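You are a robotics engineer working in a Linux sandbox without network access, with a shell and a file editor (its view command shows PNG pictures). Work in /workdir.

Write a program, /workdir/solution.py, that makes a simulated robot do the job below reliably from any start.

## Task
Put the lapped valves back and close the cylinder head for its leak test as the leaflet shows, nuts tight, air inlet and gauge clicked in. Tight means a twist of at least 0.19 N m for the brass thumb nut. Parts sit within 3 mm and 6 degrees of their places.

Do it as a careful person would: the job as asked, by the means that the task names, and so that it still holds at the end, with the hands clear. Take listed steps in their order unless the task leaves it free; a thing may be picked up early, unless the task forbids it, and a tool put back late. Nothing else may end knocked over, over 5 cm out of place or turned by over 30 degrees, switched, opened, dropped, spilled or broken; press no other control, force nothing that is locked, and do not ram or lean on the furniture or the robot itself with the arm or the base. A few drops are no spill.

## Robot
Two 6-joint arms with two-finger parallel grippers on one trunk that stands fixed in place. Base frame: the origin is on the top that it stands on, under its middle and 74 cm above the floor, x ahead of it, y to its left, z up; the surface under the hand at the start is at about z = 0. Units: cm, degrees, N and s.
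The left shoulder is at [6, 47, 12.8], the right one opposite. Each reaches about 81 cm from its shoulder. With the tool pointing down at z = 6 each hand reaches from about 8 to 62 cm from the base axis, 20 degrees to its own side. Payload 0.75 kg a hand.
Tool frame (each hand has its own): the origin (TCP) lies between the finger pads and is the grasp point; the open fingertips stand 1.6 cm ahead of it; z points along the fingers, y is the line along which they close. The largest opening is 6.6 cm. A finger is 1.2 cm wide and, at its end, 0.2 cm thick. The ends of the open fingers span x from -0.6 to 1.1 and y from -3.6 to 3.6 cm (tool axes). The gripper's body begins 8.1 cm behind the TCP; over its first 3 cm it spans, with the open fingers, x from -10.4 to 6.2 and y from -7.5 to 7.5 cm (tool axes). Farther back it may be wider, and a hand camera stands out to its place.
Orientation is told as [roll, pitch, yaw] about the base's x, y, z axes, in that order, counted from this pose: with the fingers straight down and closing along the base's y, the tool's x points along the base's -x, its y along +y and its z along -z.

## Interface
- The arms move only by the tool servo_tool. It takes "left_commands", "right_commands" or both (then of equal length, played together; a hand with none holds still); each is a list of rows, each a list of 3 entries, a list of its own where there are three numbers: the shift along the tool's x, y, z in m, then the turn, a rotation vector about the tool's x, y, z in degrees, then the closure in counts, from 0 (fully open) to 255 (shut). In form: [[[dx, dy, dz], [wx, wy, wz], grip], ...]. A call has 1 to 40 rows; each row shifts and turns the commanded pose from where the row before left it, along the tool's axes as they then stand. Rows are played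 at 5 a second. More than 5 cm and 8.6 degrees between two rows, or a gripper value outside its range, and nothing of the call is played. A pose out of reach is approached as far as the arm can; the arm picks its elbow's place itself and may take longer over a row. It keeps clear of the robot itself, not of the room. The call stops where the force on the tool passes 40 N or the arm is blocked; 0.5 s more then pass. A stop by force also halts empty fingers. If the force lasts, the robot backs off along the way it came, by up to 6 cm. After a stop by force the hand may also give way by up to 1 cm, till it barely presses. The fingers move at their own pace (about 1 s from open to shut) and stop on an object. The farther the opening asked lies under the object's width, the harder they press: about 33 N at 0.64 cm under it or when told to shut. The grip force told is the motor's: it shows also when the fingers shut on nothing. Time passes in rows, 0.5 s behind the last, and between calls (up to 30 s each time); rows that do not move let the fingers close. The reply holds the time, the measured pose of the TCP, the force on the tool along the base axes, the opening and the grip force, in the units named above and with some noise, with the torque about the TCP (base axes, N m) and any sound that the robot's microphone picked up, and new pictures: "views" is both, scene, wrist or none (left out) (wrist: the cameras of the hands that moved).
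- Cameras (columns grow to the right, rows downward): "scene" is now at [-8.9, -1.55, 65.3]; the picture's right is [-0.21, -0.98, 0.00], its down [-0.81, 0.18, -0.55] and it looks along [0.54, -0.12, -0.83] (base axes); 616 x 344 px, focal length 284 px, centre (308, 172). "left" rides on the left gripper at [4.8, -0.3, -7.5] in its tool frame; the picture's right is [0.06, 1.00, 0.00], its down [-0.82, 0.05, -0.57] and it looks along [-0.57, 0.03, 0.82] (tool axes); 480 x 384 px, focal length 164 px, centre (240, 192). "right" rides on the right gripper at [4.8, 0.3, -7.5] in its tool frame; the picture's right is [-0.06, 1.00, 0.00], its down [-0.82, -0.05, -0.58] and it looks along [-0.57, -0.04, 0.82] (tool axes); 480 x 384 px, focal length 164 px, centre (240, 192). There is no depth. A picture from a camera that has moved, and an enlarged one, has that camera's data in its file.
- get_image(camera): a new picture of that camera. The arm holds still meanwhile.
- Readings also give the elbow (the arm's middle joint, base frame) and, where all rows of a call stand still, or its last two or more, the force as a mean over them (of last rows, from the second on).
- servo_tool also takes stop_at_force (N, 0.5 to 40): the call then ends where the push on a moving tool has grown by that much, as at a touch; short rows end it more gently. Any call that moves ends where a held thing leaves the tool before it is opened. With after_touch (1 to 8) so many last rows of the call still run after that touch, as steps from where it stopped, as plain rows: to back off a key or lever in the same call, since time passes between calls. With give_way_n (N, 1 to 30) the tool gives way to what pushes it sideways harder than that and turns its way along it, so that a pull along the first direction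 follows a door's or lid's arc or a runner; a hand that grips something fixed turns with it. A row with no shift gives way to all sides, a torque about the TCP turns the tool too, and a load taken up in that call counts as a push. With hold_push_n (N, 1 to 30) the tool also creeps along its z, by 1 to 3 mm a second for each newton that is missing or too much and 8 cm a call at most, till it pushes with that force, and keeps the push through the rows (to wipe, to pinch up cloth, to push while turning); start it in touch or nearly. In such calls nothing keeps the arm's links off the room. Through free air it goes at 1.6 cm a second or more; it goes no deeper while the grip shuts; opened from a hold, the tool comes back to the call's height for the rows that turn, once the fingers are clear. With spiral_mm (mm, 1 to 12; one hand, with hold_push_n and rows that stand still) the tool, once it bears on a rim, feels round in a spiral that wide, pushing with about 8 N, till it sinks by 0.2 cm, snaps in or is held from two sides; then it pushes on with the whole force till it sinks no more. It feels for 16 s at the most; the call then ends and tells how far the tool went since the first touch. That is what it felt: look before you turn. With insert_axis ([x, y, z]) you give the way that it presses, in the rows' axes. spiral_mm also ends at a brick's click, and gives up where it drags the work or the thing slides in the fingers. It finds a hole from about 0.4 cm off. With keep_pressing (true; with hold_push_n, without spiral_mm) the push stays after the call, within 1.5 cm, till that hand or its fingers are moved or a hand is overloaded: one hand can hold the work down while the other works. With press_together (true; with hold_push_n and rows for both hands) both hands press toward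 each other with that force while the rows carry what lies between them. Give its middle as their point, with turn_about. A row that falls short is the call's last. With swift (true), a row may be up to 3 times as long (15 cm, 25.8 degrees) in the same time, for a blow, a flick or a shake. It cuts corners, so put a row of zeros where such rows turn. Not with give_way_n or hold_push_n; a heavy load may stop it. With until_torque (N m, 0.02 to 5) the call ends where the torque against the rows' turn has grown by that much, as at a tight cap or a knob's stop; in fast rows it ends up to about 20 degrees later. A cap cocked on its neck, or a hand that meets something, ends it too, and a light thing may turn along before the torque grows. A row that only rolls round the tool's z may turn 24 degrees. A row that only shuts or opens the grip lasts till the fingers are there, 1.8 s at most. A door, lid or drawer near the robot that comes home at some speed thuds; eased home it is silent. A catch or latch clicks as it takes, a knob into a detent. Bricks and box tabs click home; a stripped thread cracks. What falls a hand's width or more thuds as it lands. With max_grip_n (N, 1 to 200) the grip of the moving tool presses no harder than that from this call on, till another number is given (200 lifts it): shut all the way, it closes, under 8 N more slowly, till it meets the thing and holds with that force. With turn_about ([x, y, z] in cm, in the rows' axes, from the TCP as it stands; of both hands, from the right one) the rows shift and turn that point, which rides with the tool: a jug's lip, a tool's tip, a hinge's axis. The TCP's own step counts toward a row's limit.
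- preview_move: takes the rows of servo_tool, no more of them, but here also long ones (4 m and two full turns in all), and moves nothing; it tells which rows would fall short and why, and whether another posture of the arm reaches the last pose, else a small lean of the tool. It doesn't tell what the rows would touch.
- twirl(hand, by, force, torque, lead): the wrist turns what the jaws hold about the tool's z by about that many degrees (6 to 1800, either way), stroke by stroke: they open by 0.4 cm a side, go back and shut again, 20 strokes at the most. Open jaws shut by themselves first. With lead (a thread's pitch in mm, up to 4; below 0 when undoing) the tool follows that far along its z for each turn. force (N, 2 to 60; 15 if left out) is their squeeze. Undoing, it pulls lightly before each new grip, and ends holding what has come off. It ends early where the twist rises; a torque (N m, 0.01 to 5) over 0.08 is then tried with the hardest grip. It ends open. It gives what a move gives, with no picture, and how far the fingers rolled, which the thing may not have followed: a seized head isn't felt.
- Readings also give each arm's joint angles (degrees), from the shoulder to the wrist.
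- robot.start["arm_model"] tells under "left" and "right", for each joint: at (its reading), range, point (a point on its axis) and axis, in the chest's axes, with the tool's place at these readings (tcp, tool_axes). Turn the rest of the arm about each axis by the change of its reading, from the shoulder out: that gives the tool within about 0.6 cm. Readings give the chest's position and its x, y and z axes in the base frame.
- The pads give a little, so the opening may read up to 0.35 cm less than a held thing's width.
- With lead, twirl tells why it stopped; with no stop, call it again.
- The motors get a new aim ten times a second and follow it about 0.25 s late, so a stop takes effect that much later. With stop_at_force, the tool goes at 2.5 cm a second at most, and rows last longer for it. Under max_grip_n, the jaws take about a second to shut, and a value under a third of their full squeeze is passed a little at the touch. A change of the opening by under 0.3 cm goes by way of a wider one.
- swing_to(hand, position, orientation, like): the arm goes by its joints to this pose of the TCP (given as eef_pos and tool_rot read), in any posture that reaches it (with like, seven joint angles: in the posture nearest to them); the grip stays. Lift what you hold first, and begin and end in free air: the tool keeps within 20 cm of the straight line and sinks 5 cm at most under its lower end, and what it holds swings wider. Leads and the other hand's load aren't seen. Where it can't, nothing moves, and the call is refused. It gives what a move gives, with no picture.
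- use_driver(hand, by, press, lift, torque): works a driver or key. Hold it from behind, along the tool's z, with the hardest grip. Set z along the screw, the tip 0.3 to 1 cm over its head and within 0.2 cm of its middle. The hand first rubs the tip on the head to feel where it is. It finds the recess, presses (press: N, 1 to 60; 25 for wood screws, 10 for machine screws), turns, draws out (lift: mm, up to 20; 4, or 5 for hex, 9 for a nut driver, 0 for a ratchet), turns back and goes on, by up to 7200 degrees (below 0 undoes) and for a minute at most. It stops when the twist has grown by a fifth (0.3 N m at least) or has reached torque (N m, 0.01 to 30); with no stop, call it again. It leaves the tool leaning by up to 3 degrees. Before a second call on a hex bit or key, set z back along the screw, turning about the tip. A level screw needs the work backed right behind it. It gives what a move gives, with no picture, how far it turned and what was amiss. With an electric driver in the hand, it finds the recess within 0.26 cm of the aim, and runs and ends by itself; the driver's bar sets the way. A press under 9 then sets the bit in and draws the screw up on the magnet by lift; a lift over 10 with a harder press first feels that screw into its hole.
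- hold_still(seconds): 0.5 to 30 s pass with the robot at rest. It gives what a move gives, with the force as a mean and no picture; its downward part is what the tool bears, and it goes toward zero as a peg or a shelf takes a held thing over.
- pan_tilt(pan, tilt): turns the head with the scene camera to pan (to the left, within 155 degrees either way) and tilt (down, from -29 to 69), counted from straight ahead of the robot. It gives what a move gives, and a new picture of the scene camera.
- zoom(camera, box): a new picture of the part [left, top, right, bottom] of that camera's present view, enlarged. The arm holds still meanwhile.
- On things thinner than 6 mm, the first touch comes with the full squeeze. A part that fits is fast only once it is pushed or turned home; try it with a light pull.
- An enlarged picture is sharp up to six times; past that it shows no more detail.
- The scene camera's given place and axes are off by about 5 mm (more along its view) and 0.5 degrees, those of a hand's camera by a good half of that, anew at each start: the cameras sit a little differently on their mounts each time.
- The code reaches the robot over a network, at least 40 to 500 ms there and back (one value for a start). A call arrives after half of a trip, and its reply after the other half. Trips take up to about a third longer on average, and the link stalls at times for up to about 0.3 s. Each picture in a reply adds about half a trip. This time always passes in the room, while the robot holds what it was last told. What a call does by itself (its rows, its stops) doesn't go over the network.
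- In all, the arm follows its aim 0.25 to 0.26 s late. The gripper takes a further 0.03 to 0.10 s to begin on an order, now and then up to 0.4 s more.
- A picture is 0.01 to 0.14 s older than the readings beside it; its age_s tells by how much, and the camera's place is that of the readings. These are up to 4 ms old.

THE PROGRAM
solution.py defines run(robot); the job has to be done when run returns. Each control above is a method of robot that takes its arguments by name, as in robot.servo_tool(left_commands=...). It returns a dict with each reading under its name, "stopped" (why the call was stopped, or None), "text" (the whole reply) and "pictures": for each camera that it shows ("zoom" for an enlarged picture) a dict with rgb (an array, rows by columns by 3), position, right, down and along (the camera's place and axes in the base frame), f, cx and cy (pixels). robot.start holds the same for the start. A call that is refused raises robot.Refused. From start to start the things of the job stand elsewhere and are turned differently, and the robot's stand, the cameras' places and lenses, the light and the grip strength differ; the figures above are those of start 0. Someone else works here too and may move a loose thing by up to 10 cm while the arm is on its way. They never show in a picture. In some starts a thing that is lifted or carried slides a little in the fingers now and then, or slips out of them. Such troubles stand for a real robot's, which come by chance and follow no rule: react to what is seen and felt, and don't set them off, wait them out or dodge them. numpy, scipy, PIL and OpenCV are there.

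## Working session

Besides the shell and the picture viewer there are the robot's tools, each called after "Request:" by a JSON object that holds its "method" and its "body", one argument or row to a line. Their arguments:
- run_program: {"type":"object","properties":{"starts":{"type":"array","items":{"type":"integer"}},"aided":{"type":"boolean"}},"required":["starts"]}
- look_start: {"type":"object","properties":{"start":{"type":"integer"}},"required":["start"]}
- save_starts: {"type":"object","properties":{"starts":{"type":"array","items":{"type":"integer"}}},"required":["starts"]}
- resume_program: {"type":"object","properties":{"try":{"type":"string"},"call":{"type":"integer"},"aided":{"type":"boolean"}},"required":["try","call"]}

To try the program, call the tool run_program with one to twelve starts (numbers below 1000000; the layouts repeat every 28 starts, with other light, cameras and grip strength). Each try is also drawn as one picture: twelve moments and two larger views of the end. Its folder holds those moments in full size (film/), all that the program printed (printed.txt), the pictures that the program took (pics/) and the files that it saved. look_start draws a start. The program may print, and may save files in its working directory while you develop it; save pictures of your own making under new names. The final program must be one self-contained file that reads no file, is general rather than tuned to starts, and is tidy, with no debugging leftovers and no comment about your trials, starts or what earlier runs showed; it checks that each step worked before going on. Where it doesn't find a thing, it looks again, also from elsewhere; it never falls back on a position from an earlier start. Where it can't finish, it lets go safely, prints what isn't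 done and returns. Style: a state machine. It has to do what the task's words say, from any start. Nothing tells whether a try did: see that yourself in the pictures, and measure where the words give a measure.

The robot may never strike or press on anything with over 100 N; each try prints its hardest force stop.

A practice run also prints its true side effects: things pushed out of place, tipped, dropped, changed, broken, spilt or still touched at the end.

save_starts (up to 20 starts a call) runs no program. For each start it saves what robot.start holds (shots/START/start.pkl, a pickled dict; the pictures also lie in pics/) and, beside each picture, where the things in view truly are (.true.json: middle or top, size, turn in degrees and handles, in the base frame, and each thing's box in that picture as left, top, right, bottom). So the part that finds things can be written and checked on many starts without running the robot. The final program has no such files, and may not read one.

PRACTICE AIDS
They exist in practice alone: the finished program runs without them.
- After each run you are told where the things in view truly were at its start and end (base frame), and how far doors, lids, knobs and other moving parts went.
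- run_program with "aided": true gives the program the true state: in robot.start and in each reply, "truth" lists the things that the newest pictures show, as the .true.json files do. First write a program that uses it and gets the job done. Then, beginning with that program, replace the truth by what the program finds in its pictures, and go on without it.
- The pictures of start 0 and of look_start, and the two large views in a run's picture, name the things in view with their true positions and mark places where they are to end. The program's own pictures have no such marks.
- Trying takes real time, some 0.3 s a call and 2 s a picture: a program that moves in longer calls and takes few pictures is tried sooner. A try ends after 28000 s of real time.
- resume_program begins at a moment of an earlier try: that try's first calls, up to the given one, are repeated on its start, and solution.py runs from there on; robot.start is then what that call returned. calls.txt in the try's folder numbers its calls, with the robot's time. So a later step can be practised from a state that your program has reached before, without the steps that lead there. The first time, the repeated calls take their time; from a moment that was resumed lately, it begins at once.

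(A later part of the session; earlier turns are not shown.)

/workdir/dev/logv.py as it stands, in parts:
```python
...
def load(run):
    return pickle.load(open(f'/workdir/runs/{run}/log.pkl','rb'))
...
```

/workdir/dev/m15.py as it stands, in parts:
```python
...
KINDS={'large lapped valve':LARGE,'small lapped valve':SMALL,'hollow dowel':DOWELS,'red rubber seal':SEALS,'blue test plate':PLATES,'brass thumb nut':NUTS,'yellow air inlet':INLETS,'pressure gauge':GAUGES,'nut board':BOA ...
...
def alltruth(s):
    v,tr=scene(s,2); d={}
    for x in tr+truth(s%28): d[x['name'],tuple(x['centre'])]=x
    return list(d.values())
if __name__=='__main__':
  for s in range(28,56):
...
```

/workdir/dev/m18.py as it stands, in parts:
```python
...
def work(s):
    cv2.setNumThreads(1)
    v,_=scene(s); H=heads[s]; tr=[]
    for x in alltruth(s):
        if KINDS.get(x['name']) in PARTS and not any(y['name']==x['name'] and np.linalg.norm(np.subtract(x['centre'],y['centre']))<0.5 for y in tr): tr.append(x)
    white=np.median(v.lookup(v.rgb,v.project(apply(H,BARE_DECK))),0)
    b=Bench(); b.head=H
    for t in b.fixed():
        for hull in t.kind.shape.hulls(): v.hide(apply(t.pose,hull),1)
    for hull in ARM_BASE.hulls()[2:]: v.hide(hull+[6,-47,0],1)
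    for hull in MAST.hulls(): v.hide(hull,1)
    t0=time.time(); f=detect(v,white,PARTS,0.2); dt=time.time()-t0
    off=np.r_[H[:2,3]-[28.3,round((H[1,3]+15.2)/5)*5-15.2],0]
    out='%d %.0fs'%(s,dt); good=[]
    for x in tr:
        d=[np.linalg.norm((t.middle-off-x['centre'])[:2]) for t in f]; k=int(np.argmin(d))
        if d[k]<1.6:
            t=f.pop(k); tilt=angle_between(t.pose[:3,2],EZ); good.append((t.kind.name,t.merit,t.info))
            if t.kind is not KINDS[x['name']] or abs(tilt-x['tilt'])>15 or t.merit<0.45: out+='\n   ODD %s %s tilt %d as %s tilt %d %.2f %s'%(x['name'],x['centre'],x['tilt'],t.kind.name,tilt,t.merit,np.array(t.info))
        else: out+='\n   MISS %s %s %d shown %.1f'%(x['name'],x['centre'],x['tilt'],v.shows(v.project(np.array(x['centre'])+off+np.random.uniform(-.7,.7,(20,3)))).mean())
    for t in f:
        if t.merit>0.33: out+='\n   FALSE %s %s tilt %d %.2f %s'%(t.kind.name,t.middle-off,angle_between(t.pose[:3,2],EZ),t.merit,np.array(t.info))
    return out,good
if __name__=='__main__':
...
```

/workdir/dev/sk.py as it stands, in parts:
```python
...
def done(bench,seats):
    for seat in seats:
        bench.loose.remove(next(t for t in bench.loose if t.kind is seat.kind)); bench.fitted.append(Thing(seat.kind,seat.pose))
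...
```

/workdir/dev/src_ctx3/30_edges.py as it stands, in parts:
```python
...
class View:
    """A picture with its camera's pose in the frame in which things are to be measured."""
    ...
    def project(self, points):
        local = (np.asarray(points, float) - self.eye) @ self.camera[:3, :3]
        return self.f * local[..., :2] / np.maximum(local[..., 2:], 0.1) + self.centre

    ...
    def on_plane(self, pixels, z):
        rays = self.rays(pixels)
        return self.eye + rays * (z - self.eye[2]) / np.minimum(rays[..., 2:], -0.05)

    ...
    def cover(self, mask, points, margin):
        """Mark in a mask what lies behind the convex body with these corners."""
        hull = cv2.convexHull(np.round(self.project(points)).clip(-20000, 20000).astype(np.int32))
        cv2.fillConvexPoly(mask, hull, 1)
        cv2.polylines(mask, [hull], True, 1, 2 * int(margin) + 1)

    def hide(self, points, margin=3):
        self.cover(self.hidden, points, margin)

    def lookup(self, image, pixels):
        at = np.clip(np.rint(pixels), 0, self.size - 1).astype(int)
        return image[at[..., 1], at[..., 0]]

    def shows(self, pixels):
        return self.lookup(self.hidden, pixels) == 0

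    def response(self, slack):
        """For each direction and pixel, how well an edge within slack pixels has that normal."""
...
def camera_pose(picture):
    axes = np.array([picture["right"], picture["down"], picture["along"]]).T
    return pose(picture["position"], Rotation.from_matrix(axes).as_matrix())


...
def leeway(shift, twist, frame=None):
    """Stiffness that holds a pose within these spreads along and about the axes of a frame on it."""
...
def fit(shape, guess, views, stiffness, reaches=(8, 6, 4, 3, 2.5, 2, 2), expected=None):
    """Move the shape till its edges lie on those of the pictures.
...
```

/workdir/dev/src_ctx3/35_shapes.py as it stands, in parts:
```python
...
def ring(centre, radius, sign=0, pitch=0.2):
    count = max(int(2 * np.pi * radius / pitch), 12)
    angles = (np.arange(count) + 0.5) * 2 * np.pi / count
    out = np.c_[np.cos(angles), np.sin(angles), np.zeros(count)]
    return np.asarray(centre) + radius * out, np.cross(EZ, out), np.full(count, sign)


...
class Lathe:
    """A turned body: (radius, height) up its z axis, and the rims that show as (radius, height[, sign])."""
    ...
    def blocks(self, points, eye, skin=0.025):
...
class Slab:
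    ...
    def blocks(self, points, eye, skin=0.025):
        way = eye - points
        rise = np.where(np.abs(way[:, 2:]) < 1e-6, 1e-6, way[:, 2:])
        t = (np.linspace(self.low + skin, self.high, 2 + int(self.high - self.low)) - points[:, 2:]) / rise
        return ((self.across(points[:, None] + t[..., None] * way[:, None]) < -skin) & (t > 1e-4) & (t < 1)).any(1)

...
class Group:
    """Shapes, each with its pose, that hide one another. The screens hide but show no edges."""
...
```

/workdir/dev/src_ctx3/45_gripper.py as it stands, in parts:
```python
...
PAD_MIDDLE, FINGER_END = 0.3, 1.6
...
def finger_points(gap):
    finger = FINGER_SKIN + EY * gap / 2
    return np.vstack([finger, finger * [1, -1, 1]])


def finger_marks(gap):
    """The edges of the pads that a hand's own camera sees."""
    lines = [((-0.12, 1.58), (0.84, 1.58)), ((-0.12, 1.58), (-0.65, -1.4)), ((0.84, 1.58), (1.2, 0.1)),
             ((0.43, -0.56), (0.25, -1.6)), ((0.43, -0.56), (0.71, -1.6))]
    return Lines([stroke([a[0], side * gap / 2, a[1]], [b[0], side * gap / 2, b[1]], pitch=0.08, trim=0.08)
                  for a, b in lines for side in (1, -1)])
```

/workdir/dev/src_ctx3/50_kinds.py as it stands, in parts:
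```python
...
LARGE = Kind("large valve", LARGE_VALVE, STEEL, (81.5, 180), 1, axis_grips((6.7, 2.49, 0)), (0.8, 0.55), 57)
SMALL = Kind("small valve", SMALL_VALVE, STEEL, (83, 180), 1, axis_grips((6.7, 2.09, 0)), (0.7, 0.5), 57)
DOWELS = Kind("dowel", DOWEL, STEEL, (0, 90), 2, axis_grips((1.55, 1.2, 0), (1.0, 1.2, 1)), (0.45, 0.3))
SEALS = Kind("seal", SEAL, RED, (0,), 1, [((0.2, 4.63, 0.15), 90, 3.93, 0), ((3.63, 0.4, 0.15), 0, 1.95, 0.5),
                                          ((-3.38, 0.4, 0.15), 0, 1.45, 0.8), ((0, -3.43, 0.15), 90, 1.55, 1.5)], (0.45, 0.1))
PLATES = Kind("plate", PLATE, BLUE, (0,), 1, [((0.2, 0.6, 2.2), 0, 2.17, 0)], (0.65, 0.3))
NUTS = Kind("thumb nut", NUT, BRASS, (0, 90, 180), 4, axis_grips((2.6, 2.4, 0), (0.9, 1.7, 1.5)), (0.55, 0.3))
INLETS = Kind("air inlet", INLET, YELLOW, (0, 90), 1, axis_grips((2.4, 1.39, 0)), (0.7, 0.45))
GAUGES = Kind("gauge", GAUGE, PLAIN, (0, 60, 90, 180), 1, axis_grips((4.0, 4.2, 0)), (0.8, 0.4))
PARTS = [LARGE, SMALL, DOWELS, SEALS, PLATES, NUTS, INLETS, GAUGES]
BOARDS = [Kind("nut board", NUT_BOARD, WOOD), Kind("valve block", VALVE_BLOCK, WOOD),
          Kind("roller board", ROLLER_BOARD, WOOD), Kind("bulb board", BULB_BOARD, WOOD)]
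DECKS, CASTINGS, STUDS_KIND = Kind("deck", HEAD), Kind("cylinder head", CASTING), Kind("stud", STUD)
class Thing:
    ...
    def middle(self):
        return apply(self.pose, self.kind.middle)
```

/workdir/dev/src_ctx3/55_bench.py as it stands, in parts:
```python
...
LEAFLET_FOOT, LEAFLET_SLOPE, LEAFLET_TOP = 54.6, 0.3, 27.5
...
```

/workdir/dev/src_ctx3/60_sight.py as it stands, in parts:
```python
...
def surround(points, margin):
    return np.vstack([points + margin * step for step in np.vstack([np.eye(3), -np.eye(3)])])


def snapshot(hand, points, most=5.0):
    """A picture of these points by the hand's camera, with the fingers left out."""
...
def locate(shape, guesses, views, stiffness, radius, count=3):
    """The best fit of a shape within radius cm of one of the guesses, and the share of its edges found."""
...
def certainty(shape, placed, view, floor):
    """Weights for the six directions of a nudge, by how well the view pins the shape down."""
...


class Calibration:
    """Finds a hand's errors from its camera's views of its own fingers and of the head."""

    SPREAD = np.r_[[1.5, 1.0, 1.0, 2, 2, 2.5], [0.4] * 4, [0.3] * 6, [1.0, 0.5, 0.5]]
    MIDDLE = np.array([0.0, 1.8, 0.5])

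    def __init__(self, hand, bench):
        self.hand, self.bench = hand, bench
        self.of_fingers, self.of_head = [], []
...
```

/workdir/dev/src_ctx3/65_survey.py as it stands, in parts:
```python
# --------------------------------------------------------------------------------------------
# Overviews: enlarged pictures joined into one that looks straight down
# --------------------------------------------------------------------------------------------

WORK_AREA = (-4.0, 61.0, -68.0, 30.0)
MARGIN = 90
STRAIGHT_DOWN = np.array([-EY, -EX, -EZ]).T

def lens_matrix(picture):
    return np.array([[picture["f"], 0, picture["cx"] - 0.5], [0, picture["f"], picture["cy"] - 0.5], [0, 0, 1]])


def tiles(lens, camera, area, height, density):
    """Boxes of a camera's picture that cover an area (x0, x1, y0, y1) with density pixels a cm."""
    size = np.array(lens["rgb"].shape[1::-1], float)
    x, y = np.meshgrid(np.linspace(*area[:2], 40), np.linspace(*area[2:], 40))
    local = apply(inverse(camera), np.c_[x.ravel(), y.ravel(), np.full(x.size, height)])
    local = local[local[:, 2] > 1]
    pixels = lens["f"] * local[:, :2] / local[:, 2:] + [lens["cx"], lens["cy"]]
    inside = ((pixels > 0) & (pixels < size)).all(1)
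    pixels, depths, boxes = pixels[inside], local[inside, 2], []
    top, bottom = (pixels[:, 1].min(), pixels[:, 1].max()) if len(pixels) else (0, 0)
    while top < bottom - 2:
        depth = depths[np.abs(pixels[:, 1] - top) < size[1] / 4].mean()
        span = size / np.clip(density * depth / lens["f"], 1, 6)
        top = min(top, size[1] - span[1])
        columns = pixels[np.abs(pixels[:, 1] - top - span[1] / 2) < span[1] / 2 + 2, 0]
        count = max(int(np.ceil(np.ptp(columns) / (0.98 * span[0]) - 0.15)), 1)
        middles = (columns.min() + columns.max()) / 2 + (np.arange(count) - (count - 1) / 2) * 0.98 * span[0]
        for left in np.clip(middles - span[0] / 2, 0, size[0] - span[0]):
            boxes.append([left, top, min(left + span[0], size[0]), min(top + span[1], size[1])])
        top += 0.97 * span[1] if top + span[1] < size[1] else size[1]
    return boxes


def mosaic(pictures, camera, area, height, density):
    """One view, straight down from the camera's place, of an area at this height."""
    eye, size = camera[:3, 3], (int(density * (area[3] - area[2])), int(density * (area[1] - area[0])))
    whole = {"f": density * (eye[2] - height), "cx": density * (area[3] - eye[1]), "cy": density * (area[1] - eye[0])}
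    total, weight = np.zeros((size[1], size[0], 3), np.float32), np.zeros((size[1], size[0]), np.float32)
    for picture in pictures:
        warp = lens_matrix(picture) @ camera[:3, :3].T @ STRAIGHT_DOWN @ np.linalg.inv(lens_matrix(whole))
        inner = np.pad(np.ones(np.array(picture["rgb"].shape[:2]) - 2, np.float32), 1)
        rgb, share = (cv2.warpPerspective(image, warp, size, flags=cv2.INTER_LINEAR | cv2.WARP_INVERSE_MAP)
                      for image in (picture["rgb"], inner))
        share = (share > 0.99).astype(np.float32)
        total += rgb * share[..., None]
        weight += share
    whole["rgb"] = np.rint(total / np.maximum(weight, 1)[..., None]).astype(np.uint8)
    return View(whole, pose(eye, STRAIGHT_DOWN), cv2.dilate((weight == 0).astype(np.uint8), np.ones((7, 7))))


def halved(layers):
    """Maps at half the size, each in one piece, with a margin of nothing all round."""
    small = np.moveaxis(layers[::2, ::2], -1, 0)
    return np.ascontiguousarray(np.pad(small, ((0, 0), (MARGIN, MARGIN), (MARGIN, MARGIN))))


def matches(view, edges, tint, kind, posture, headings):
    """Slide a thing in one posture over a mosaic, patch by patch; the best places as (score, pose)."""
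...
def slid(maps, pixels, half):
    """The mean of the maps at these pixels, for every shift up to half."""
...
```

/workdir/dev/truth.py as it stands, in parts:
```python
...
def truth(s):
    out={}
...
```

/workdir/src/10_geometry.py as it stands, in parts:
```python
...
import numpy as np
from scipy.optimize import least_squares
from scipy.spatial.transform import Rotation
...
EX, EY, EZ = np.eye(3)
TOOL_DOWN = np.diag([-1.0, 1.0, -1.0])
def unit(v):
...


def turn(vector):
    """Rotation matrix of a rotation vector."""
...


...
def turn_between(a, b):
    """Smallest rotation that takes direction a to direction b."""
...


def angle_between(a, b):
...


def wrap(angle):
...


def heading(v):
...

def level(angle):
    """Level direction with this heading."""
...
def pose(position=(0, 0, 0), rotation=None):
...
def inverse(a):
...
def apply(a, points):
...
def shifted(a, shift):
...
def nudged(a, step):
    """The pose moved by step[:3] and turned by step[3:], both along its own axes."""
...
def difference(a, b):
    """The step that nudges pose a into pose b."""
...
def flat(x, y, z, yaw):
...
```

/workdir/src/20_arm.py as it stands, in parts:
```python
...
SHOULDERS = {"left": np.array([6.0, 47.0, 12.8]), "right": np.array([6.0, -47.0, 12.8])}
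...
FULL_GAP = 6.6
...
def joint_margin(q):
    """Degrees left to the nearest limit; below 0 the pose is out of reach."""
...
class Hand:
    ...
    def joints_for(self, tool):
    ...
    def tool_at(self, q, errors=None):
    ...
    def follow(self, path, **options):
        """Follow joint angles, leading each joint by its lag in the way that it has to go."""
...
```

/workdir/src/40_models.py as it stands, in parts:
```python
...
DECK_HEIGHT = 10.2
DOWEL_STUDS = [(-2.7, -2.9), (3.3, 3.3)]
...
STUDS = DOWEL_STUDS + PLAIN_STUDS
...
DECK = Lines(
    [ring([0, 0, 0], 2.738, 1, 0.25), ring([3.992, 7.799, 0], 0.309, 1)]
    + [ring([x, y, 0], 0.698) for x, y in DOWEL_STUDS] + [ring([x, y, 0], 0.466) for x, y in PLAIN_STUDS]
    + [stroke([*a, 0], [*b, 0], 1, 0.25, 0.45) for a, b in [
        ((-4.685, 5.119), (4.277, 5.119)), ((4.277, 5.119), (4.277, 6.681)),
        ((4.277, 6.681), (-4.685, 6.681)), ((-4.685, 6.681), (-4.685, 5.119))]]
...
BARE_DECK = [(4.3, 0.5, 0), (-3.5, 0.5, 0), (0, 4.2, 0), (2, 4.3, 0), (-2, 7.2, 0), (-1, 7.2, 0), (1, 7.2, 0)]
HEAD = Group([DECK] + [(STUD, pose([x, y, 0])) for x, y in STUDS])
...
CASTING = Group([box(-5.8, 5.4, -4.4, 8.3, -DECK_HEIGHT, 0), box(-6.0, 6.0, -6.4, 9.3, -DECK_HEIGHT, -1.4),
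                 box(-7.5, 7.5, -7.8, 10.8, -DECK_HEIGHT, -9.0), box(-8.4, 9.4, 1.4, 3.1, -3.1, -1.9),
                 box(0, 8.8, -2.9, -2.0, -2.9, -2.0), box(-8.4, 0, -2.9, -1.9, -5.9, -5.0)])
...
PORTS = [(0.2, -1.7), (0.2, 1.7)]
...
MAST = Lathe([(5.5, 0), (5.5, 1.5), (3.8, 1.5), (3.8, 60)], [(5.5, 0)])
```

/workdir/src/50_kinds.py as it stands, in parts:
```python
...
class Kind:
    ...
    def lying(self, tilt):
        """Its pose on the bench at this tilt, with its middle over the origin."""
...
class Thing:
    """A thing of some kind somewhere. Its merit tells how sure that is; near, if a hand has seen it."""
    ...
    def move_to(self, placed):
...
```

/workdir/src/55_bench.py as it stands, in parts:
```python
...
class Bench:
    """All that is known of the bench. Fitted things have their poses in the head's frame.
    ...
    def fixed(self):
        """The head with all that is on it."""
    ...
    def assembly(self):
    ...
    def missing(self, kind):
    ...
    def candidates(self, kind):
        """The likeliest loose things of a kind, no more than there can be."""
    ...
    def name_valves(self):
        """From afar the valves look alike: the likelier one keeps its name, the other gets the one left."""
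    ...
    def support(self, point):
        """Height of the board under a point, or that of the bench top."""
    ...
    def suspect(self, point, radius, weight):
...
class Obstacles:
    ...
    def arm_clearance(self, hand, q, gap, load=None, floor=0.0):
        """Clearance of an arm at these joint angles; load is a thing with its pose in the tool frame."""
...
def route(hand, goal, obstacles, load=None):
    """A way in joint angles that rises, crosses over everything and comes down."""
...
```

```bash
cd /workdir; python3 - <<'E'
f='src/60_sight.py'
s=open(f).read()
a=s.index('class Calibration')
s=s[:a]+'''def camera_postures(hand, target, distance, aim, leans, roll_step):
    """Joint angles in reach, with the line of sight, from which the camera has a target in direction aim (tool axes)."""
    outward = heading(target - SHOULDERS[hand.side])
    for lean, roll in itertools.product(leans, range(0, 360, roll_step)):
        for way in range(0, 360 if lean else 1, 45):
            rotation = turn(level(outward + way) * lean) @ turn(EZ * (outward + roll)) @ TOOL_DOWN
            sight = rotation @ unit(aim)
            q = hand.joints_for(pose(target - distance * sight - rotation @ hand.mount()[:3, 3], rotation))
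            if sight[2] < -0.66 and joint_margin(q) > 8 and abs(q[3]) < 70 and abs(q[5]) < 140:
                yield q, sight


def deck_colours(view, head, shape):
    """Colours of the bare deck, which is grey and so gives a camera's colour cast."""
    points = np.array(BARE_DECK, float)
    pixels = view.project(apply(head, points))
    return list(view.lookup(view.rgb, pixels)[view.shows(pixels) & ~shape.blocks(points, apply(inverse(head), view.eye))])


class Calibration:
    """Finds a hand's errors from its camera's views of its own fingers and of the head."""

    SPREAD = np.r_[[1.5, 1.0, 1.0, 2, 2, 2.5], [0.4] * 4, [0.3] * 6, [1.0, 0.5, 0.5]]
    MIDDLE = np.array([0.0, 1.8, 0.5])

    def __init__(self, hand, bench):
        self.hand, self.bench = hand, bench
        self.of_fingers, self.of_head, self.greys = [], [], []

    def viewpoints(self, count):
        """Joint angles, as unlike as may be, from which the camera sees the deck."""
        hand, obstacles, found = self.hand, self.bench.obstacles(), []
        for distance in (17, 22, 28, 35, 42):
            if len(found) < 60:
                found += [q for q, _ in camera_postures(hand, apply(self.bench.head, self.MIDDLE), distance,
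                                                        [-0.3, 0, 1], (0, 20, 40, 60), 30)]
        weights, picked = np.array([2, 2, 2, 1.2, 1.5, 0.4]), []
        while found and len(picked) < count:
            apart = [min(np.linalg.norm((q - p) * weights) for p in picked) if picked else -np.abs(q[3:6:2]).sum()
                     for q in found]
            q = found.pop(int(np.argmax(apart)))
            if obstacles.arm_clearance(hand, q, FULL_GAP) > 2.4:
                picked.append(q)
        return picked[:1] + sorted(picked[1:], key=lambda q: q[5])

    def see_fingers(self):
        hand, marks = self.hand, finger_marks(self.hand.gap)
        view = snapshot(hand, surround(apply(hand.tool, marks.piece[0]), 0.9))
        view.hidden[3:-3, 3:-3] = 0
        tool, share = locate(marks, [hand.tool], [view], leeway(0.3, 0.4), 0.9)
        if share > 0.45:
            self.of_fingers.append((inverse(view.camera) @ tool, certainty(marks, tool, view, (0.03, 0.5))))
            self.solve()

    def see_head(self):
        hand, head, shape = self.hand, self.bench.head, self.bench.assembly()
        doubt = (4.5, 2.0, 1.2, 0.8)[min(len(self.of_head), 3)]
        view = snapshot(hand, surround(apply(head, DECK.piece[0]), min(doubt, 3.5)))
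        guesses = [nudged(head, [0, 0, 0, 0, 0, yaw]) for yaw in ((0, -4, 4) if doubt > 1.5 else (0,))]
        seen, share = locate(shape, guesses, [view], leeway(doubt, 4), doubt)
        seen, share = fit(shape, seen, [view], leeway(1, 4), (6, 4, 3, 2, 2))
        if share > 0.4:
            self.of_head.append((hand.q, inverse(view.camera) @ seen, certainty(shape, seen, view, (0.025, 0.06))))
            self.greys += deck_colours(view, seen, shape)
            self.solve()

    def misfit(self, errors):
        hand = self.hand
        mount = hand.mount(errors)
        terms = [weights @ difference(mount @ seen, pose()) for seen, weights in self.of_fingers]
        terms += [weights @ difference(hand.tool_at(q, errors) @ mount @ seen, self.bench.head)
                  for q, seen, weights in self.of_head]
        return np.concatenate([np.arcsinh(term / 4) * 4 for term in terms] + [errors / self.SPREAD])

    def solve(self):
        self.hand.errors = least_squares(self.misfit, self.hand.errors, max_nfev=12).x

    def run(self):
        """Returns whether enough was seen."""
        self.hand.grip = 0
        for k, q in enumerate(self.viewpoints(8)):
            self.hand.follow(route(self.hand, q, self.bench.obstacles()))
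            if k % 2 == 0 and len(self.of_fingers) < 3:
                self.see_fingers()
            self.see_head()
        if len(self.of_head) < 4 or not self.of_fingers or not self.greys:
            return False
        self.hand.white = np.median(self.greys, 0)
        return True
'''
open(f,'w').write(s)
f='src/65_survey.py'
s=open(f).read()
s=s.replace('WORK_AREA = (-4.0, 61.0, -68.0, 30.0)\nMARGIN = 90','MARGIN, DENSITY = 90, 14')
a=s.index('def lens_matrix'); b=s.index('def tiles')
s=s[:a]+'''def lens_matrix(f, centre):
    return np.array([[f, 0, centre[0]], [0, f, centre[1]], [0, 0, 1]])


'''+s[b:]
a=s.index('def mosaic'); b=s.index('def halved')
s=s[:a]+'''def mosaic(views, area, height, density=DENSITY):
    """One view, straight down from where these were taken, of an area at this height."""
    eye, size = views[0].eye, (int(density * (area[3] - area[2])), int(density * (area[1] - area[0])))
    whole = {"f": density * (eye[2] - height), "cx": density * (area[3] - eye[1]), "cy": density * (area[1] - eye[0])}
    to_rays = STRAIGHT_DOWN @ np.linalg.inv(lens_matrix(whole["f"], (whole["cx"] - 0.5, whole["cy"] - 0.5)))
    total, weight = np.zeros((size[1], size[0], 3), np.float32), np.zeros((size[1], size[0]), np.float32)
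    for view in views:
        warp = lens_matrix(view.f, view.centre) @ view.camera[:3, :3].T @ to_rays
        rgb, share = (cv2.warpPerspective(image, warp, size, flags=cv2.INTER_LINEAR | cv2.WARP_INVERSE_MAP)
                      for image in (view.rgb, 1 - view.hidden.astype(np.float32)))
        share = (share > 0.99).astype(np.float32)
        total += rgb * share[..., None]
        weight += share
    whole["rgb"] = np.rint(total / np.maximum(weight, 1)[..., None]).astype(np.uint8)
    return View(whole, pose(eye, STRAIGHT_DOWN), cv2.dilate((weight == 0).astype(np.uint8), np.ones((7, 7))))


'''+s[b:]
open(f,'w').write(s)
E
cat > src/70_find.py <<'E'
# --------------------------------------------------------------------------------------------
# Finding things
# --------------------------------------------------------------------------------------------

SEAL_REST = 1.2
SHOULDER_BODY = Lathe([(7.2, 0), (7.2, 9), (5.5, 17)], [(7.2, 0)])


def resting(thing, slide, lift, tip, swing=8):
    """Stiffness for a thing that may slide and swing on the bench."""
    return leeway((slide, slide, lift), (tip, tip, swing), pose(thing.kind.middle, thing.pose[:3, :3].T))


def turned(thing, rotation):
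    """The thing's pose, turned about its middle."""
    return pose(thing.middle, rotation) @ shifted(thing.pose, -thing.middle)


def balanced(view, white):
    """Hue, saturation and value, with the camera's colour cast taken out."""
    return cv2.split(cv2.cvtColor(cv2.GaussianBlur((view.rgb / white).astype(np.float32), (0, 0), 1.0), cv2.COLOR_RGB2HSV))


def tint_map(view, white, tint):
    """How well each pixel has this tint: (hue, its spread, least and most saturation)."""
    if tint not in view.tints:
        hue, saturation, _ = balanced(view, white)
        slack = np.minimum.reduce([(tint[1] + 3 - np.abs(wrap(hue - tint[0]))) / 6 + (tint[1] >= 180),
                                   (saturation - tint[2]) / 0.12 + 0.5, (tint[3] - saturation) / 0.12 + 0.5])
        view.tints[tint] = (np.clip(slack, 0, 1) * (view.hidden == 0)).astype(np.float32)
    return view.tints[tint]


def likeness(view, white, thing):
    """From 0 to 1: how much of a thing the view takes in, and shows in the right colour."""
    inside = view.project(apply(thing.pose, thing.kind.inside))
    shown = view.shows(inside)
    colour = view.lookup(tint_map(view, white, thing.kind.tint), inside[shown]).mean() if shown.any() else 0
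    return min(1, 0.3 + colour) * min(1, shown.mean() / 0.75)


def find_head(views):
    """The head's pose as these views from one place show it, or None."""
    view = mosaic(views, (10, 50, -55, 20), DECK_HEIGHT, 11)
    anywhere = halved((view.hidden == 0).astype(np.float32)[..., None])[0]
    found = matches(view, halved(view.response(3)), anywhere, DECKS, pose([0, 0, DECK_HEIGHT]), range(-45, 46, 5))
    fits = [fit(HEAD, placed, [view], leeway((1, 1, 0.01), (0.01, 0.01, 8)), (6, 4, 3, 3, 2, 2))
            for _, placed in sorted(found, key=lambda match: -match[0])[:6]]
    head, share = max(fits, key=lambda result: result[1], default=(None, 0))
    return head if share > 0.42 else None


def leaflet_feet(view, white):
    """For places along the bench, how far ahead the leaflets stand there."""
    _, saturation, value = balanced(view, white)
    x = view.on_plane(np.c_[np.zeros(view.size[1]), np.arange(view.size[1])], 0)[:, 0]
    y = view.on_plane(np.c_[np.arange(view.size[0]), np.zeros(view.size[0])], 0)[:, 1]
    paper = ((value > 1.15) & (saturation < 0.22) & (x[:, None] > 42)).astype(np.uint8)
    _, labels, boxes, _ = cv2.connectedComponentsWithStats(cv2.morphologyEx(paper, cv2.MORPH_OPEN, np.ones((3, 3))))
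    sheets = (boxes[:, cv2.CC_STAT_WIDTH] > 14 * DENSITY)[labels] & (labels > 0)
    feet = np.where(sheets, x[:, None], LEAFLET_FOOT).min(0)
    feet = ndimage.minimum_filter1d(ndimage.median_filter(feet, 10 * DENSITY), 4 * DENSITY)
    return y[::-DENSITY], np.minimum(feet[::-DENSITY], LEAFLET_FOOT)


def set_on_boards(thing, eye, boards):
    """Move a thing that was taken to lie on the bench top along the line of sight, onto any board under it."""
    foot = thing.middle * [1, 1, 0]
    ray = foot + (eye - foot) * np.arange(0, 3.5, 0.1)[:, None] / eye[2]
    hit = np.any([board.distance(ray) < 0.05 for board in boards] + [ray[:, 2] == 0], 0)
    thing.move_to(shifted(thing.pose, ray[hit][-1] - foot))


def sightings(view, white, kind, boards):
    """Things of a kind that a mosaic may show, each with its merit."""
    big = kind.radius > 5
    edges = halved(view.response(4 if big else 2))
    tint = halved(cv2.dilate(tint_map(view, white, kind.tint), np.ones((3, 3)))[..., None])[0]
    step = np.degrees((0.85 if big else 0.55) / kind.radius)
    for tilt, belief in kind.tilts.items():
        straight = tilt in (0, 180)
        headings = [0] if kind.round and straight else np.arange(*((0, 360) if kind.grips else (-45, 45)), step)
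        posture = shifted(kind.lying(tilt), EZ * SEAL_REST * (kind is SEALS))
        found = sorted(matches(view, edges, tint, kind, posture, headings), key=lambda match: -match[0])
        for _, placed in found[:2 * kind.count + 4]:
            thing = Thing(kind, placed)
            set_on_boards(thing, view.eye, boards if kind is not SEALS else [])
            stiffness = resting(thing, 0.6, 0.4 if kind is SEALS else 0.03, 0.3 if straight else 6)
            placed, share = fit(kind.shape, thing.pose, [view], stiffness, (5, 3, 3, 2, 2))
            thing.move_to(placed)
            thing.merit = share * belief * likeness(view, white, thing)
            yield thing


def detect(view, white, kinds, bench, least):
    """The things of these kinds that a mosaic shows; no two of them share their pixels."""
    clutter, taken = np.zeros_like(view.hidden), np.zeros_like(view.hidden)
    for hull in (hull for board in bench.boards for hull in board.hulls()):
        if np.ptp(hull[:, 2]) > 1 and np.ptp(hull[:, :2], axis=0).max() < 3:
            view.cover(clutter, hull, 2)
    seen, things = [thing for kind in kinds for thing in sightings(view, white, kind, bench.boards)], []
    for thing in seen:
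        thing.merit *= 1 - 0.4 * view.lookup(clutter, view.project(apply(thing.pose, thing.kind.inside))).mean()
        thing.merit *= thing.middle[0] < np.interp(thing.middle[1], *bench.leaflets) + 1.5
        thing.merit *= 0.7 ** sum(kind is thing.kind and np.linalg.norm(at - thing.middle) < 1.5 for kind, at in bench.mistakes)
    for thing in sorted(seen, key=lambda t: -t.merit):
        room = sum(other.kind is thing.kind for other in things) < thing.kind.count + (thing.kind in PARTS)
        if room and thing.merit > least and view.lookup(taken, view.project(apply(thing.pose, thing.kind.inside))).mean() < 0.4:
            things.append(thing)
            for hull in thing.hulls():
                view.cover(taken, hull, 2)
    return things


def hide_known(view, bench):
    """Leave the head and the robot's feet out of a mosaic."""
    hulls = [hull for thing in bench.fixed() for hull in thing.hulls()] + MAST.hulls()[:1]
    hulls += [hull + at * [1, 1, 0] for at in SHOULDERS.values() for hull in SHOULDER_BODY.hulls()]
    for hull in hulls:
        view.hide(np.minimum(hull, [np.inf, np.inf, view.eye[2] - 3]), 1)


def take_in(bench, view, white, near):
    """Enter the parts that a mosaic shows, and lower the doubt about what it has shown."""
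    found = detect(view, white, [kind for kind in PARTS if bench.missing(kind)], bench, 0.3)
    for old in list(bench.loose):
        rivals = [new for new in found if np.linalg.norm((new.middle - old.middle)[:2]) < 2.2]
        if any(new.kind is old.kind or new.merit > 0.8 * old.merit for new in rivals):
            bench.loose.remove(old)
        else:
            found = [new for new in found if new not in rivals]
            old.merit *= 0.6 if view.shows(view.project(old.corners)).all() else 1
    bench.doubt[view.shows(view.project(bench.spots))] *= 0.12 if near else 0.3
    for thing in found:
        thing.near = near
        bench.suspect(thing.middle, 5, 0.6 * (thing.merit < 0.45 and not near))
    bench.loose += found
    bench.name_valves()


def survey_scene(robot, bench, pan, tilt):
    """Look over the whole bench with the scene camera. Returns whether the head was found."""
    lens = robot.pan_tilt(pan=pan, tilt=tilt)["pictures"]["scene"]
    camera = camera_pose(lens)
    views = [View(robot.zoom(camera="scene", box=[float(edge) for edge in part])["pictures"]["zoom"], camera)
             for part in tiles(lens, camera, WORK_AREA, 0, DENSITY + 1)]
    bench.head = find_head(views)
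    if bench.head is None:
        return False
    view = mosaic(views, WORK_AREA, 0)
    white = np.median(deck_colours(view, bench.head, HEAD), 0)
    hide_known(view, bench)
    bench.leaflets = leaflet_feet(view, white)
    bench.boards = detect(view, white, BOARDS, bench, 0.43)
    take_in(bench, view, white, False)
    return True


def look_over(hand, bench, spot, dice):
    """Look at the bench round a spot from steeply above, with a hand's camera."""
    obstacles, spots = bench.obstacles(), bench.spots.reshape(-1, 3)
    close = np.linalg.norm(spots - spot, axis=1) < 11
    options = []
    for distance in (27, 33):
        for q, sight in camera_postures(hand, spot, distance, [-0.12, 0, 1], (0, 12, 25, 40), 45):
            eye = apply(inverse(bench.head), spot - distance * sight)
            unseen = np.average(CASTING.blocks(apply(inverse(bench.head), spots[close]), eye), weights=bench.doubt.ravel()[close])
            options.append((angle_between(sight, -EZ) / 30 + 3 * unseen + distance / 15 + abs(q[3]) / 100
                            + abs(q[5] - hand.q[5]) / 400 + dice.uniform(0, 0.4), q))
    q = next((q for _, q in sorted(options, key=lambda option: option[0])
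              if obstacles.arm_clearance(hand, q, FULL_GAP) > 2.4), None)
    if q is not None:
        hand.grip = 0
        hand.follow(route(hand, q, obstacles))
        picture = snapshot(hand, ring(spot, 12, pitch=3)[0])
        view = mosaic([picture], (spot[0] - 19, spot[0] + 19, spot[1] - 19, spot[1] + 19), 0)
        hide_known(view, bench)
        take_in(bench, view, hand.white, True)
    bench.doubt[close.reshape(bench.doubt.shape)] *= 0.6
E
cat > src/75_close.py <<'E'
# --------------------------------------------------------------------------------------------
# Close looks: at a part before it is taken, at a part in the fingers, and at the head
# --------------------------------------------------------------------------------------------

PRESENT = 0.33


def other_postures(thing):
    """Poses that a thing seen from afar might truly have."""
    axis = thing.pose[:3, 2]
    if not thing.kind.round:
        turns = [turn(EZ * swing) for swing in (0, -5, 5)]
    elif abs(axis[2]) > 0.98:
        turns = [turn(EY * tilt) for tilt in (0, 180) if tilt in thing.kind.tilts]
    else:
        across = unit(np.cross(EZ, axis))
        turns = [turn(EZ * swing + across * tip) for swing in (0, -7, 7) for tip in (0, -10, 10)] + [turn(EZ * 180)]
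    return [turned(thing, rotation) for rotation in turns]


def settle(thing, views, bench):
    """Fit a thing again, taking it to stand straight and on its support where it nearly does."""
    axis, lift, tip = thing.pose[:3, 2], 0.6, 6
    expected = thing.pose
    if abs(axis[2]) > np.cos(np.radians(4)):
        expected, tip = turned(thing, turn_between(axis, EZ * np.sign(axis[2]))), 0.4
    aloft = apply(expected, thing.kind.corners)[:, 2].min() - bench.support(thing.middle)
    if abs(aloft) < 0.45:
        expected, lift = shifted(expected, -EZ * aloft), 0.12
    placed, share = fit(thing.kind.shape, thing.pose, views, resting(thing, 1, lift, tip), (4, 3, 2.5, 2, 2), expected)
    thing.move_to(placed)
    return share


def see_part(hand, bench, thing):
    """Look at a loose part from some way off. Returns the view and the part as it truly lies, or None for it."""
    view = snapshot(hand, surround(thing.corners, 2.0))
    best = None
    for kind in [kind for kind in VALVES if bench.missing(kind)] if thing.kind in VALVES else [thing.kind]:
        tip = 3 if abs(thing.pose[2, 2]) > 0.98 else 8
        placed, _ = locate(kind.shape, other_postures(thing), [view], resting(thing, 2.0, 0.6, tip), 2.0, 4)
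        seen = Thing(kind, placed, near=True)
        seen.merit = settle(seen, [view], bench) * likeness(view, hand.white, seen)
        best = seen if best is None or seen.merit > best.merit else best
    return view, best if best.merit > PRESENT else None


def see_part_again(hand, bench, thing, first_view):
    """Look at a part from just above it. Returns whether it is still there."""
    view = snapshot(hand, surround(thing.corners, 0.7))
    placed, share = locate(thing.kind.shape, [thing.pose], [view], resting(thing, 0.3, 0.15, 2, 3), 0.4, 2)
    if share < PRESENT - 0.05:
        return False
    thing.move_to(placed)
    settle(thing, [first_view, view], bench)
    return True


def see_load(hand, load, hold):
    """Measure how a part sits in the fingers; it may have slid. Returns the share of its edges found."""
    kind = load.kind
    view = snapshot(hand, surround(apply(hand.tool @ load.pose, kind.corners), 1.0))
    guess, frame = hand.tool @ load.pose, pose(hold.centre, load.pose[:3, :3].T)
    play = 6 if kind in VALVES else 1

    def swung(*turns):
        return [guess @ frame @ pose(rotation=turn(w)) @ inverse(frame) for w in turns]

    guesses = [guess] + (swung((0, 8, 0), (0, -8, 0), (5, 0, 5), (-5, 0, -5)) if kind in VALVES else [])
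    placed, share = locate(kind.shape, guesses, [view], leeway((0.1, 0.1, 0.06), (play, 2 * play, play), frame), 0.4)
    guesses += swung(*[(0, angle, 0) for angle in (-24, -14, -6, 6, 14, 24)])
    slid_to, slid_share = locate(kind.shape, guesses, [view], leeway((0.5, 0.1, 0.5), (play + 1, 12, play + 1), frame), 1.2, 4)
    if slid_share > share + 0.1:
        placed, share = slid_to, slid_share
    if share > PRESENT - 0.1:
        load.move_to(inverse(hand.tool) @ placed)
    return share


def see_head(hand, bench, screen):
    """The view and the head's pose as the hand sees it now; screen is a thing that hides some of it."""
    view = snapshot(hand, surround(apply(bench.head, DECK.piece[0]), 0.5))
    shape = Group([bench.assembly()], [(screen.kind.shape, inverse(bench.head) @ screen.pose)])
    head, share = locate(shape, [bench.head], [view], leeway(0.2, 0.4), 0.4, 2)
    return view, head if share > PRESENT else bench.head


def see_fitted(hand, bench, kind, place, highest):
    """Look for a part at or above its place in the head's frame. Returns its pose there and the share of edges found."""
    view, head = see_head(hand, bench, Thing(kind, bench.head @ place))
    fits = []
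    for height in np.arange(0, highest, 0.3):
        guess = shifted(place, EZ * height)
        shape = Group([kind.shape], [(bench.assembly(), inverse(guess))])
        placed, share = fit(shape, head @ guess, [view], leeway((0.08, 0.08, 0.15), 1.0), (5, 4, 3, 2, 2))
        fits.append((share + 0.08 * (height == 0), inverse(head) @ placed, share))
    return max(fits, key=lambda entry: entry[0])[1:]
E
cat > src/80_plan.py <<'E'
# --------------------------------------------------------------------------------------------
# Planning: which hand takes a thing, and how, so that it can also put it in its place
# --------------------------------------------------------------------------------------------


class Seat:
    """A place for a part, in the head's frame.

    heights, over that place: where the hand looks before it goes in, where the part is lined up,
    where it first meets what guides it, and the highest and lowest at which it is let go.
    leans: the least, best and greatest lean of the hand from the part's axis.
    """

    def __init__(self, name, kind, placed, heights, leans, pad=PAD_MIDDLE, grips=None):
        self.name, self.kind, self.pose, self.leans, self.pad, self.grips = name, kind, placed, leans, pad, grips
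        self.look, self.hover, self.entry, self.highest, self.lowest = heights

    def holds(self, thing):
        leans = [lean for lean in np.arange(-135, 136, 7.5) if self.leans[0] <= lean <= self.leans[2]]
        return self.kind.holds(thing.pose, leans, self.pad, self.grips)

    def lean_cost(self, hold):
        return 0 if self.leans[1] is None else min(((hold.lean - self.leans[1]) / 25) ** 2, 2 + abs(hold.lean) / 60)


VALVE_HEIGHTS, PORT_HEIGHTS = (8.0, 4.9, 4.0, 3.3, 2.1), (2.1, 1.5, 1.1, 0, 0)
SEATS = ([Seat("large valve", LARGE, pose([1.35, 0.3, -7.6]), VALVE_HEIGHTS, (35, 60, 100)),
          Seat("small valve", SMALL, pose([-1.25, 0.3, -7.6]), VALVE_HEIGHTS, (35, 60, 100))]
         + [Seat(f"dowel {k + 1}", DOWELS, pose([x, y, -0.7]), (4.3, 3.7, 3.3, 2.4, 1.2), (-10, 18, 55))
            for k, (x, y) in enumerate(DOWEL_STUDS)]
         + [Seat("seal", SEALS, pose(), (3.65, 3.05, 2.6, 1.2, 0.6), (-30, 8, 50)),
            Seat("plate", PLATES, pose([0, 0, 0.3]), (3.4, 2.8, 2.3, 0, 0), (-20, 0, 30))]
         + [Seat(f"thumb nut {k + 1}", NUTS, pose([x, y, 1.5]), (2.1, 1.5, 1.1, 0.7, 0.7), (0, 0, 0), 0.1, 1)
            for k, (x, y) in enumerate(STUDS)]
         + [Seat("air inlet", INLETS, pose([*PORTS[0], 2.0]), PORT_HEIGHTS, (-45, 5, 100)),
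            Seat("gauge", GAUGES, pose([*PORTS[1], 2.0]), PORT_HEIGHTS, (-45, 0, 100))])
LOOK_BACK, BARRED, DETOUR = 6.0, 50.0, 4.0


class Plan:
    def __init__(self, cost, hand, thing, hold, seat):
        self.cost, self.hand, self.thing, self.hold, self.seat = cost, hand, thing, hold, seat


def cheapest(plans):
    return min((plan for plan in plans if plan is not None), key=lambda plan: plan.cost, default=None)


def backed(tool, distance):
    return tool @ pose([0, 0, -distance])


def open_gap(width):
    return min(width + 1.4, FULL_GAP)


def passage_cost(hand, stops, obstacles):
    """What it costs to pass through these (tool pose, gap); over BARRED where that cannot be done."""
    joints = [hand.joints_for(tool) for tool, _ in stops]
    margin = min(joint_margin(q) for q in joints)
    if margin < 3 or np.abs(np.diff(joints, axis=0)).max(initial=0) > 45:
        return BARRED + 3 + max(3 - margin, 0)
    free = 2.5
    for q, (_, gap) in zip(joints, stops):
        free = min(free, obstacles.arm_clearance(hand, q, gap, floor=-0.1))
        if free < 0.12:
            return BARRED + 2 - 10 * free
    wrist = (joints[0][3] / 110) ** 2 + (joints[0][5] / 220) ** 2
    return 4 * max(0.7 - free, 0) + 0.2 * max(1.5 - free, 0) + 0.08 * max(15 - margin, 0) + wrist


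def take_cost(hand, thing, hold, obstacles):
    tool, gap = thing.pose @ hold.tool, open_gap(hold.width)
    if thing.kind.shape.distance(apply(hold.tool, finger_points(hold.width + 0.5))).min() < 0.08:
        return BARRED
    stops = [(tool, gap), (backed(tool, 1.5), gap), (backed(tool, 3.5), gap), (backed(tool, LOOK_BACK), FULL_GAP),
             (shifted(tool, 2 * EZ), hold.width)]
    return passage_cost(hand, stops, obstacles)


def best_fitting(hand, seat, grip, width, head, obstacles):
    """The cheapest way to seat a part that has the tool at pose grip: (cost, spin, height to let go at)."""
    best = np.inf, 0, seat.highest
    for spin in range(0, 360, 15) if seat.kind.round else (0,):
        tool = head @ seat.pose @ flat(0, 0, 0, spin) @ grip
        askew = 6 * tool[2, 1] ** 2
        for height in np.arange(seat.lowest, seat.highest + 0.01, 0.3):
            low = shifted(tool, EZ * height)
            stops = [(low, min(width + 0.7, FULL_GAP)), (shifted(tool, EZ * seat.entry), width),
                     (shifted(tool, EZ * (seat.look + 1)), width), (backed(low, 2), min(width + 0.7, FULL_GAP))]
            extra = askew + 0.7 * (height - seat.lowest)
            if extra >= best[0]:
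                break
            best = min(best, (passage_cost(hand, stops, obstacles) + extra, spin, height))
    return best


def direct_plan(hands, thing, seat, head, obstacles, bound=BARRED):
    """The cheapest plan under a bound that takes the thing straight to a seat, or None."""
    best, fittings = None, {}
    options = [(hold.cost + seat.lean_cost(hold) + 2 * (hand.side == "left"), hand, hold)
               for hold in seat.holds(thing) for hand in hands]
    for cost, hand, hold in sorted(options, key=lambda option: option[0]):
        if cost + min([fitting for fitting in fittings.values() if best] or [0]) >= bound:
            break
        key = hand.side, hold.style if thing.kind.round else id(hold)
        if cost + fittings.get(key, 0) < bound:
            cost += take_cost(hand, thing, hold, obstacles)
            if cost < bound and key not in fittings:
                fittings[key] = best_fitting(hand, seat, hold.tool, hold.width, head, obstacles)[0]
            if cost + fittings.get(key, 0) < bound:
                bound = cost + fittings[key]
                best = Plan(bound, hand, thing, hold, seat)
    return best


def free_spot(bench, kind, side, obstacles):
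    """A spot of bare bench top in front of the robot, handy for that side's arm and for the right one."""
    spots = np.array([[x, y, 1.0] for x in np.arange(9, 19, 1.5) for y in np.arange(-30, 12, 1.5)])
    room = np.min([thing.distance(spots) for thing in obstacles.things + ROBOT_FEET], 0) - kind.radius
    headroom = np.min([thing.distance(spots + 8 * EZ) for thing in (obstacles.things[0], ROBOT_FEET[2])], 0)
    reach = [np.linalg.norm((spots - SHOULDERS[arm])[:, :2], axis=1) for arm in (side, "right")]
    return spots[np.argmax(np.minimum(room, 4) + 0.4 * np.minimum(headroom, 13)
                           - 0.2 * sum(np.maximum(np.abs(r - 38) - 10, 0) for r in reach))] * [1, 1, 0]


def stopovers(bench, thing, seat, hands, obstacles):
    """Places on the bench for a part on its way to a seat, each with what the rest of the way costs."""
    kind, found = thing.kind, []
    tilts = [tilt for tilt in kind.tilts if tilt in (0, 90) or kind in VALVES]
    for hand, tilt in itertools.product(hands, tilts):
        spot = free_spot(bench, kind, hand.side, obstacles)
        for angle in (0,) if kind.round and tilt == 0 else range(0, 360, 45):
            placed = flat(*spot, angle) @ kind.lying(tilt)
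            if tilt == 90:
                rest = 12.0 if thing.tilt > 120 else None
            else:
                onward = direct_plan(hands[:1], Thing(kind, placed), seat, bench.head, obstacles, 12)
                rest = onward and onward.cost
            if rest is not None:
                stop = Seat("bench", kind, inverse(bench.head) @ placed, (2.0, 1.0, 0, 0, 0), (-135, None, 135))
                found.append((rest, hand, stop))
    return sorted(found, key=lambda entry: entry[0])


def plan_for(hands, thing, seat, bench):
    """The best first move that brings a thing toward a seat: straight there, or by way of the bench."""
    obstacles = bench.obstacles(thing)
    best = direct_plan(hands, thing, seat, bench.head, obstacles)
    if best is not None and best.cost < 2 * DETOUR:
        return best
    for rest, hand, stop in stopovers(bench, thing, seat, hands, obstacles):
        bound = (BARRED if best is None else best.cost) - rest - DETOUR
        plan = direct_plan([hand], thing, stop, bench.head, obstacles, bound)
        if plan is not None:
            plan.cost += rest + DETOUR
            best = plan
    return best
E
sed -i 's/^from scipy.optimize import least_squares/from scipy import ndimage\nfrom scipy.optimize import least_squares/' src/10_geometry.py
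cat > dev/n1.py <<'E'
# offline survey on saved tiles
from lib import *
from m15 import KINDS
from multiprocessing import Pool
def tiles_of(s): return pickle.load(open(sorted(glob.glob('/workdir/runs/02[567]_start%d/tiles.pkl'%s))[-1],'rb'))
def alltruth(s):
    d={}
    for x in tiles_of(s)[2]+truth(s%28):
        if not any(y['name']==x['name'] and np.linalg.norm(np.subtract(x['centre'],y['centre']))<0.5 for y in d.values()): d[x['name'],tuple(x['centre'])]=x
    return list(d.values())
class Fake:
    def __init__(s,k): s.lens,s.out,_=tiles_of(k); s.i=0
    def pan_tilt(s,**k): return {'pictures':{'scene':s.lens}}
    def zoom(s,**k): s.i+=1; return {'pictures':{'zoom':s.out[(s.i-1)%len(s.out)]}}
def work(s):
    cv2.setNumThreads(1)
    b=Bench(); t0=time.time(); ok=survey_scene(Fake(s),b,0,0); dt=time.time()-t0; H=b.head
    off=np.r_[H[:2,3]-[28.3,round((H[1,3]+15.2)/5)*5-15.2],0]
    out='%d %.0fs head y %.0f leaf %.1f boards %d'%(s,dt,H[1,3],b.leaflets[1].min(),len(b.boards))
    f=[t for k in PARTS for t in b.candidates(k)]
    for x in alltruth(s):
        if KINDS.get(x['name']) not in PARTS: continue
        d=[np.linalg.norm((t.middle-off-x['centre'])[:2]) for t in f]+[9]; k=int(np.argmin(d))
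        if d[k]<1.8:
            t=f.pop(k)
            if t.kind is not KINDS[x['name']] or abs(t.tilt-x['tilt'])>15 or t.merit<0.45 or abs(t.middle[2]-x['centre'][2])>0.6: out+='\n   ODD %s %s tilt %d as %s tilt %d z %.1f %.2f'%(x['name'],x['centre'],x['tilt'],t.kind.name,t.tilt,t.middle[2],t.merit)
        else: out+=' | MISS %s %s %.1f'%(x['name'].split()[-1],x['centre'][:2],b.doubt.ravel()[np.argmin(np.linalg.norm(b.spots.reshape(-1,3)-x['centre'],axis=1))])
    for t in f:
        if t.merit>0.42: out+='\n   FALSE %s %s tilt %d %.2f'%(t.kind.name,t.middle-off,t.tilt,t.merit)
    pickle.dump((H,b.leaflets,[(t.kind.name,t.pose,t.merit) for t in b.boards+b.loose],b.doubt),open('/tmp/bench%d.pkl'%s,'wb'))
    return out
if __name__=='__main__':
    for o in Pool(2).imap(work,[int(a) for a in sys.argv[1:]] or range(28,56)): print(o,flush=True)
E
cd dev; sed -i 's/^    v,tr=scene(s,2); d={}/    tr=[]; d={}/' m15.py; timeout 560 python3 n1.py 28 29 30 31 2>&1 | tail -30
```

```text
28 12s head y -15 leaf 54.6 boards 4 | MISS nut [39.7, -21.3] 1.6
   ODD pressure gauge [19.7, -21.6, 2.5] tilt 0 as gauge tilt 0 z 2.5 0.42
29 13s head y -15 leaf 54.6 boards 3
   ODD large lapped valve [10.5, 9.8, 1.2] tilt 88 as small valve tilt 86 z 1.5 0.64
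   ODD small lapped valve [44.7, 2.7, 0.6] tilt 83 as large valve tilt 82 z 0.7 0.52
30 12s head y -20 leaf 54.6 boards 2
   ODD yellow air inlet [21.5, -39.9, 3.0] tilt 0 as air inlet tilt 0 z 2.2 0.68
31 12s head y -35 leaf 54.6 boards 3 | MISS nut [38.9, -28.6] 1.0
```

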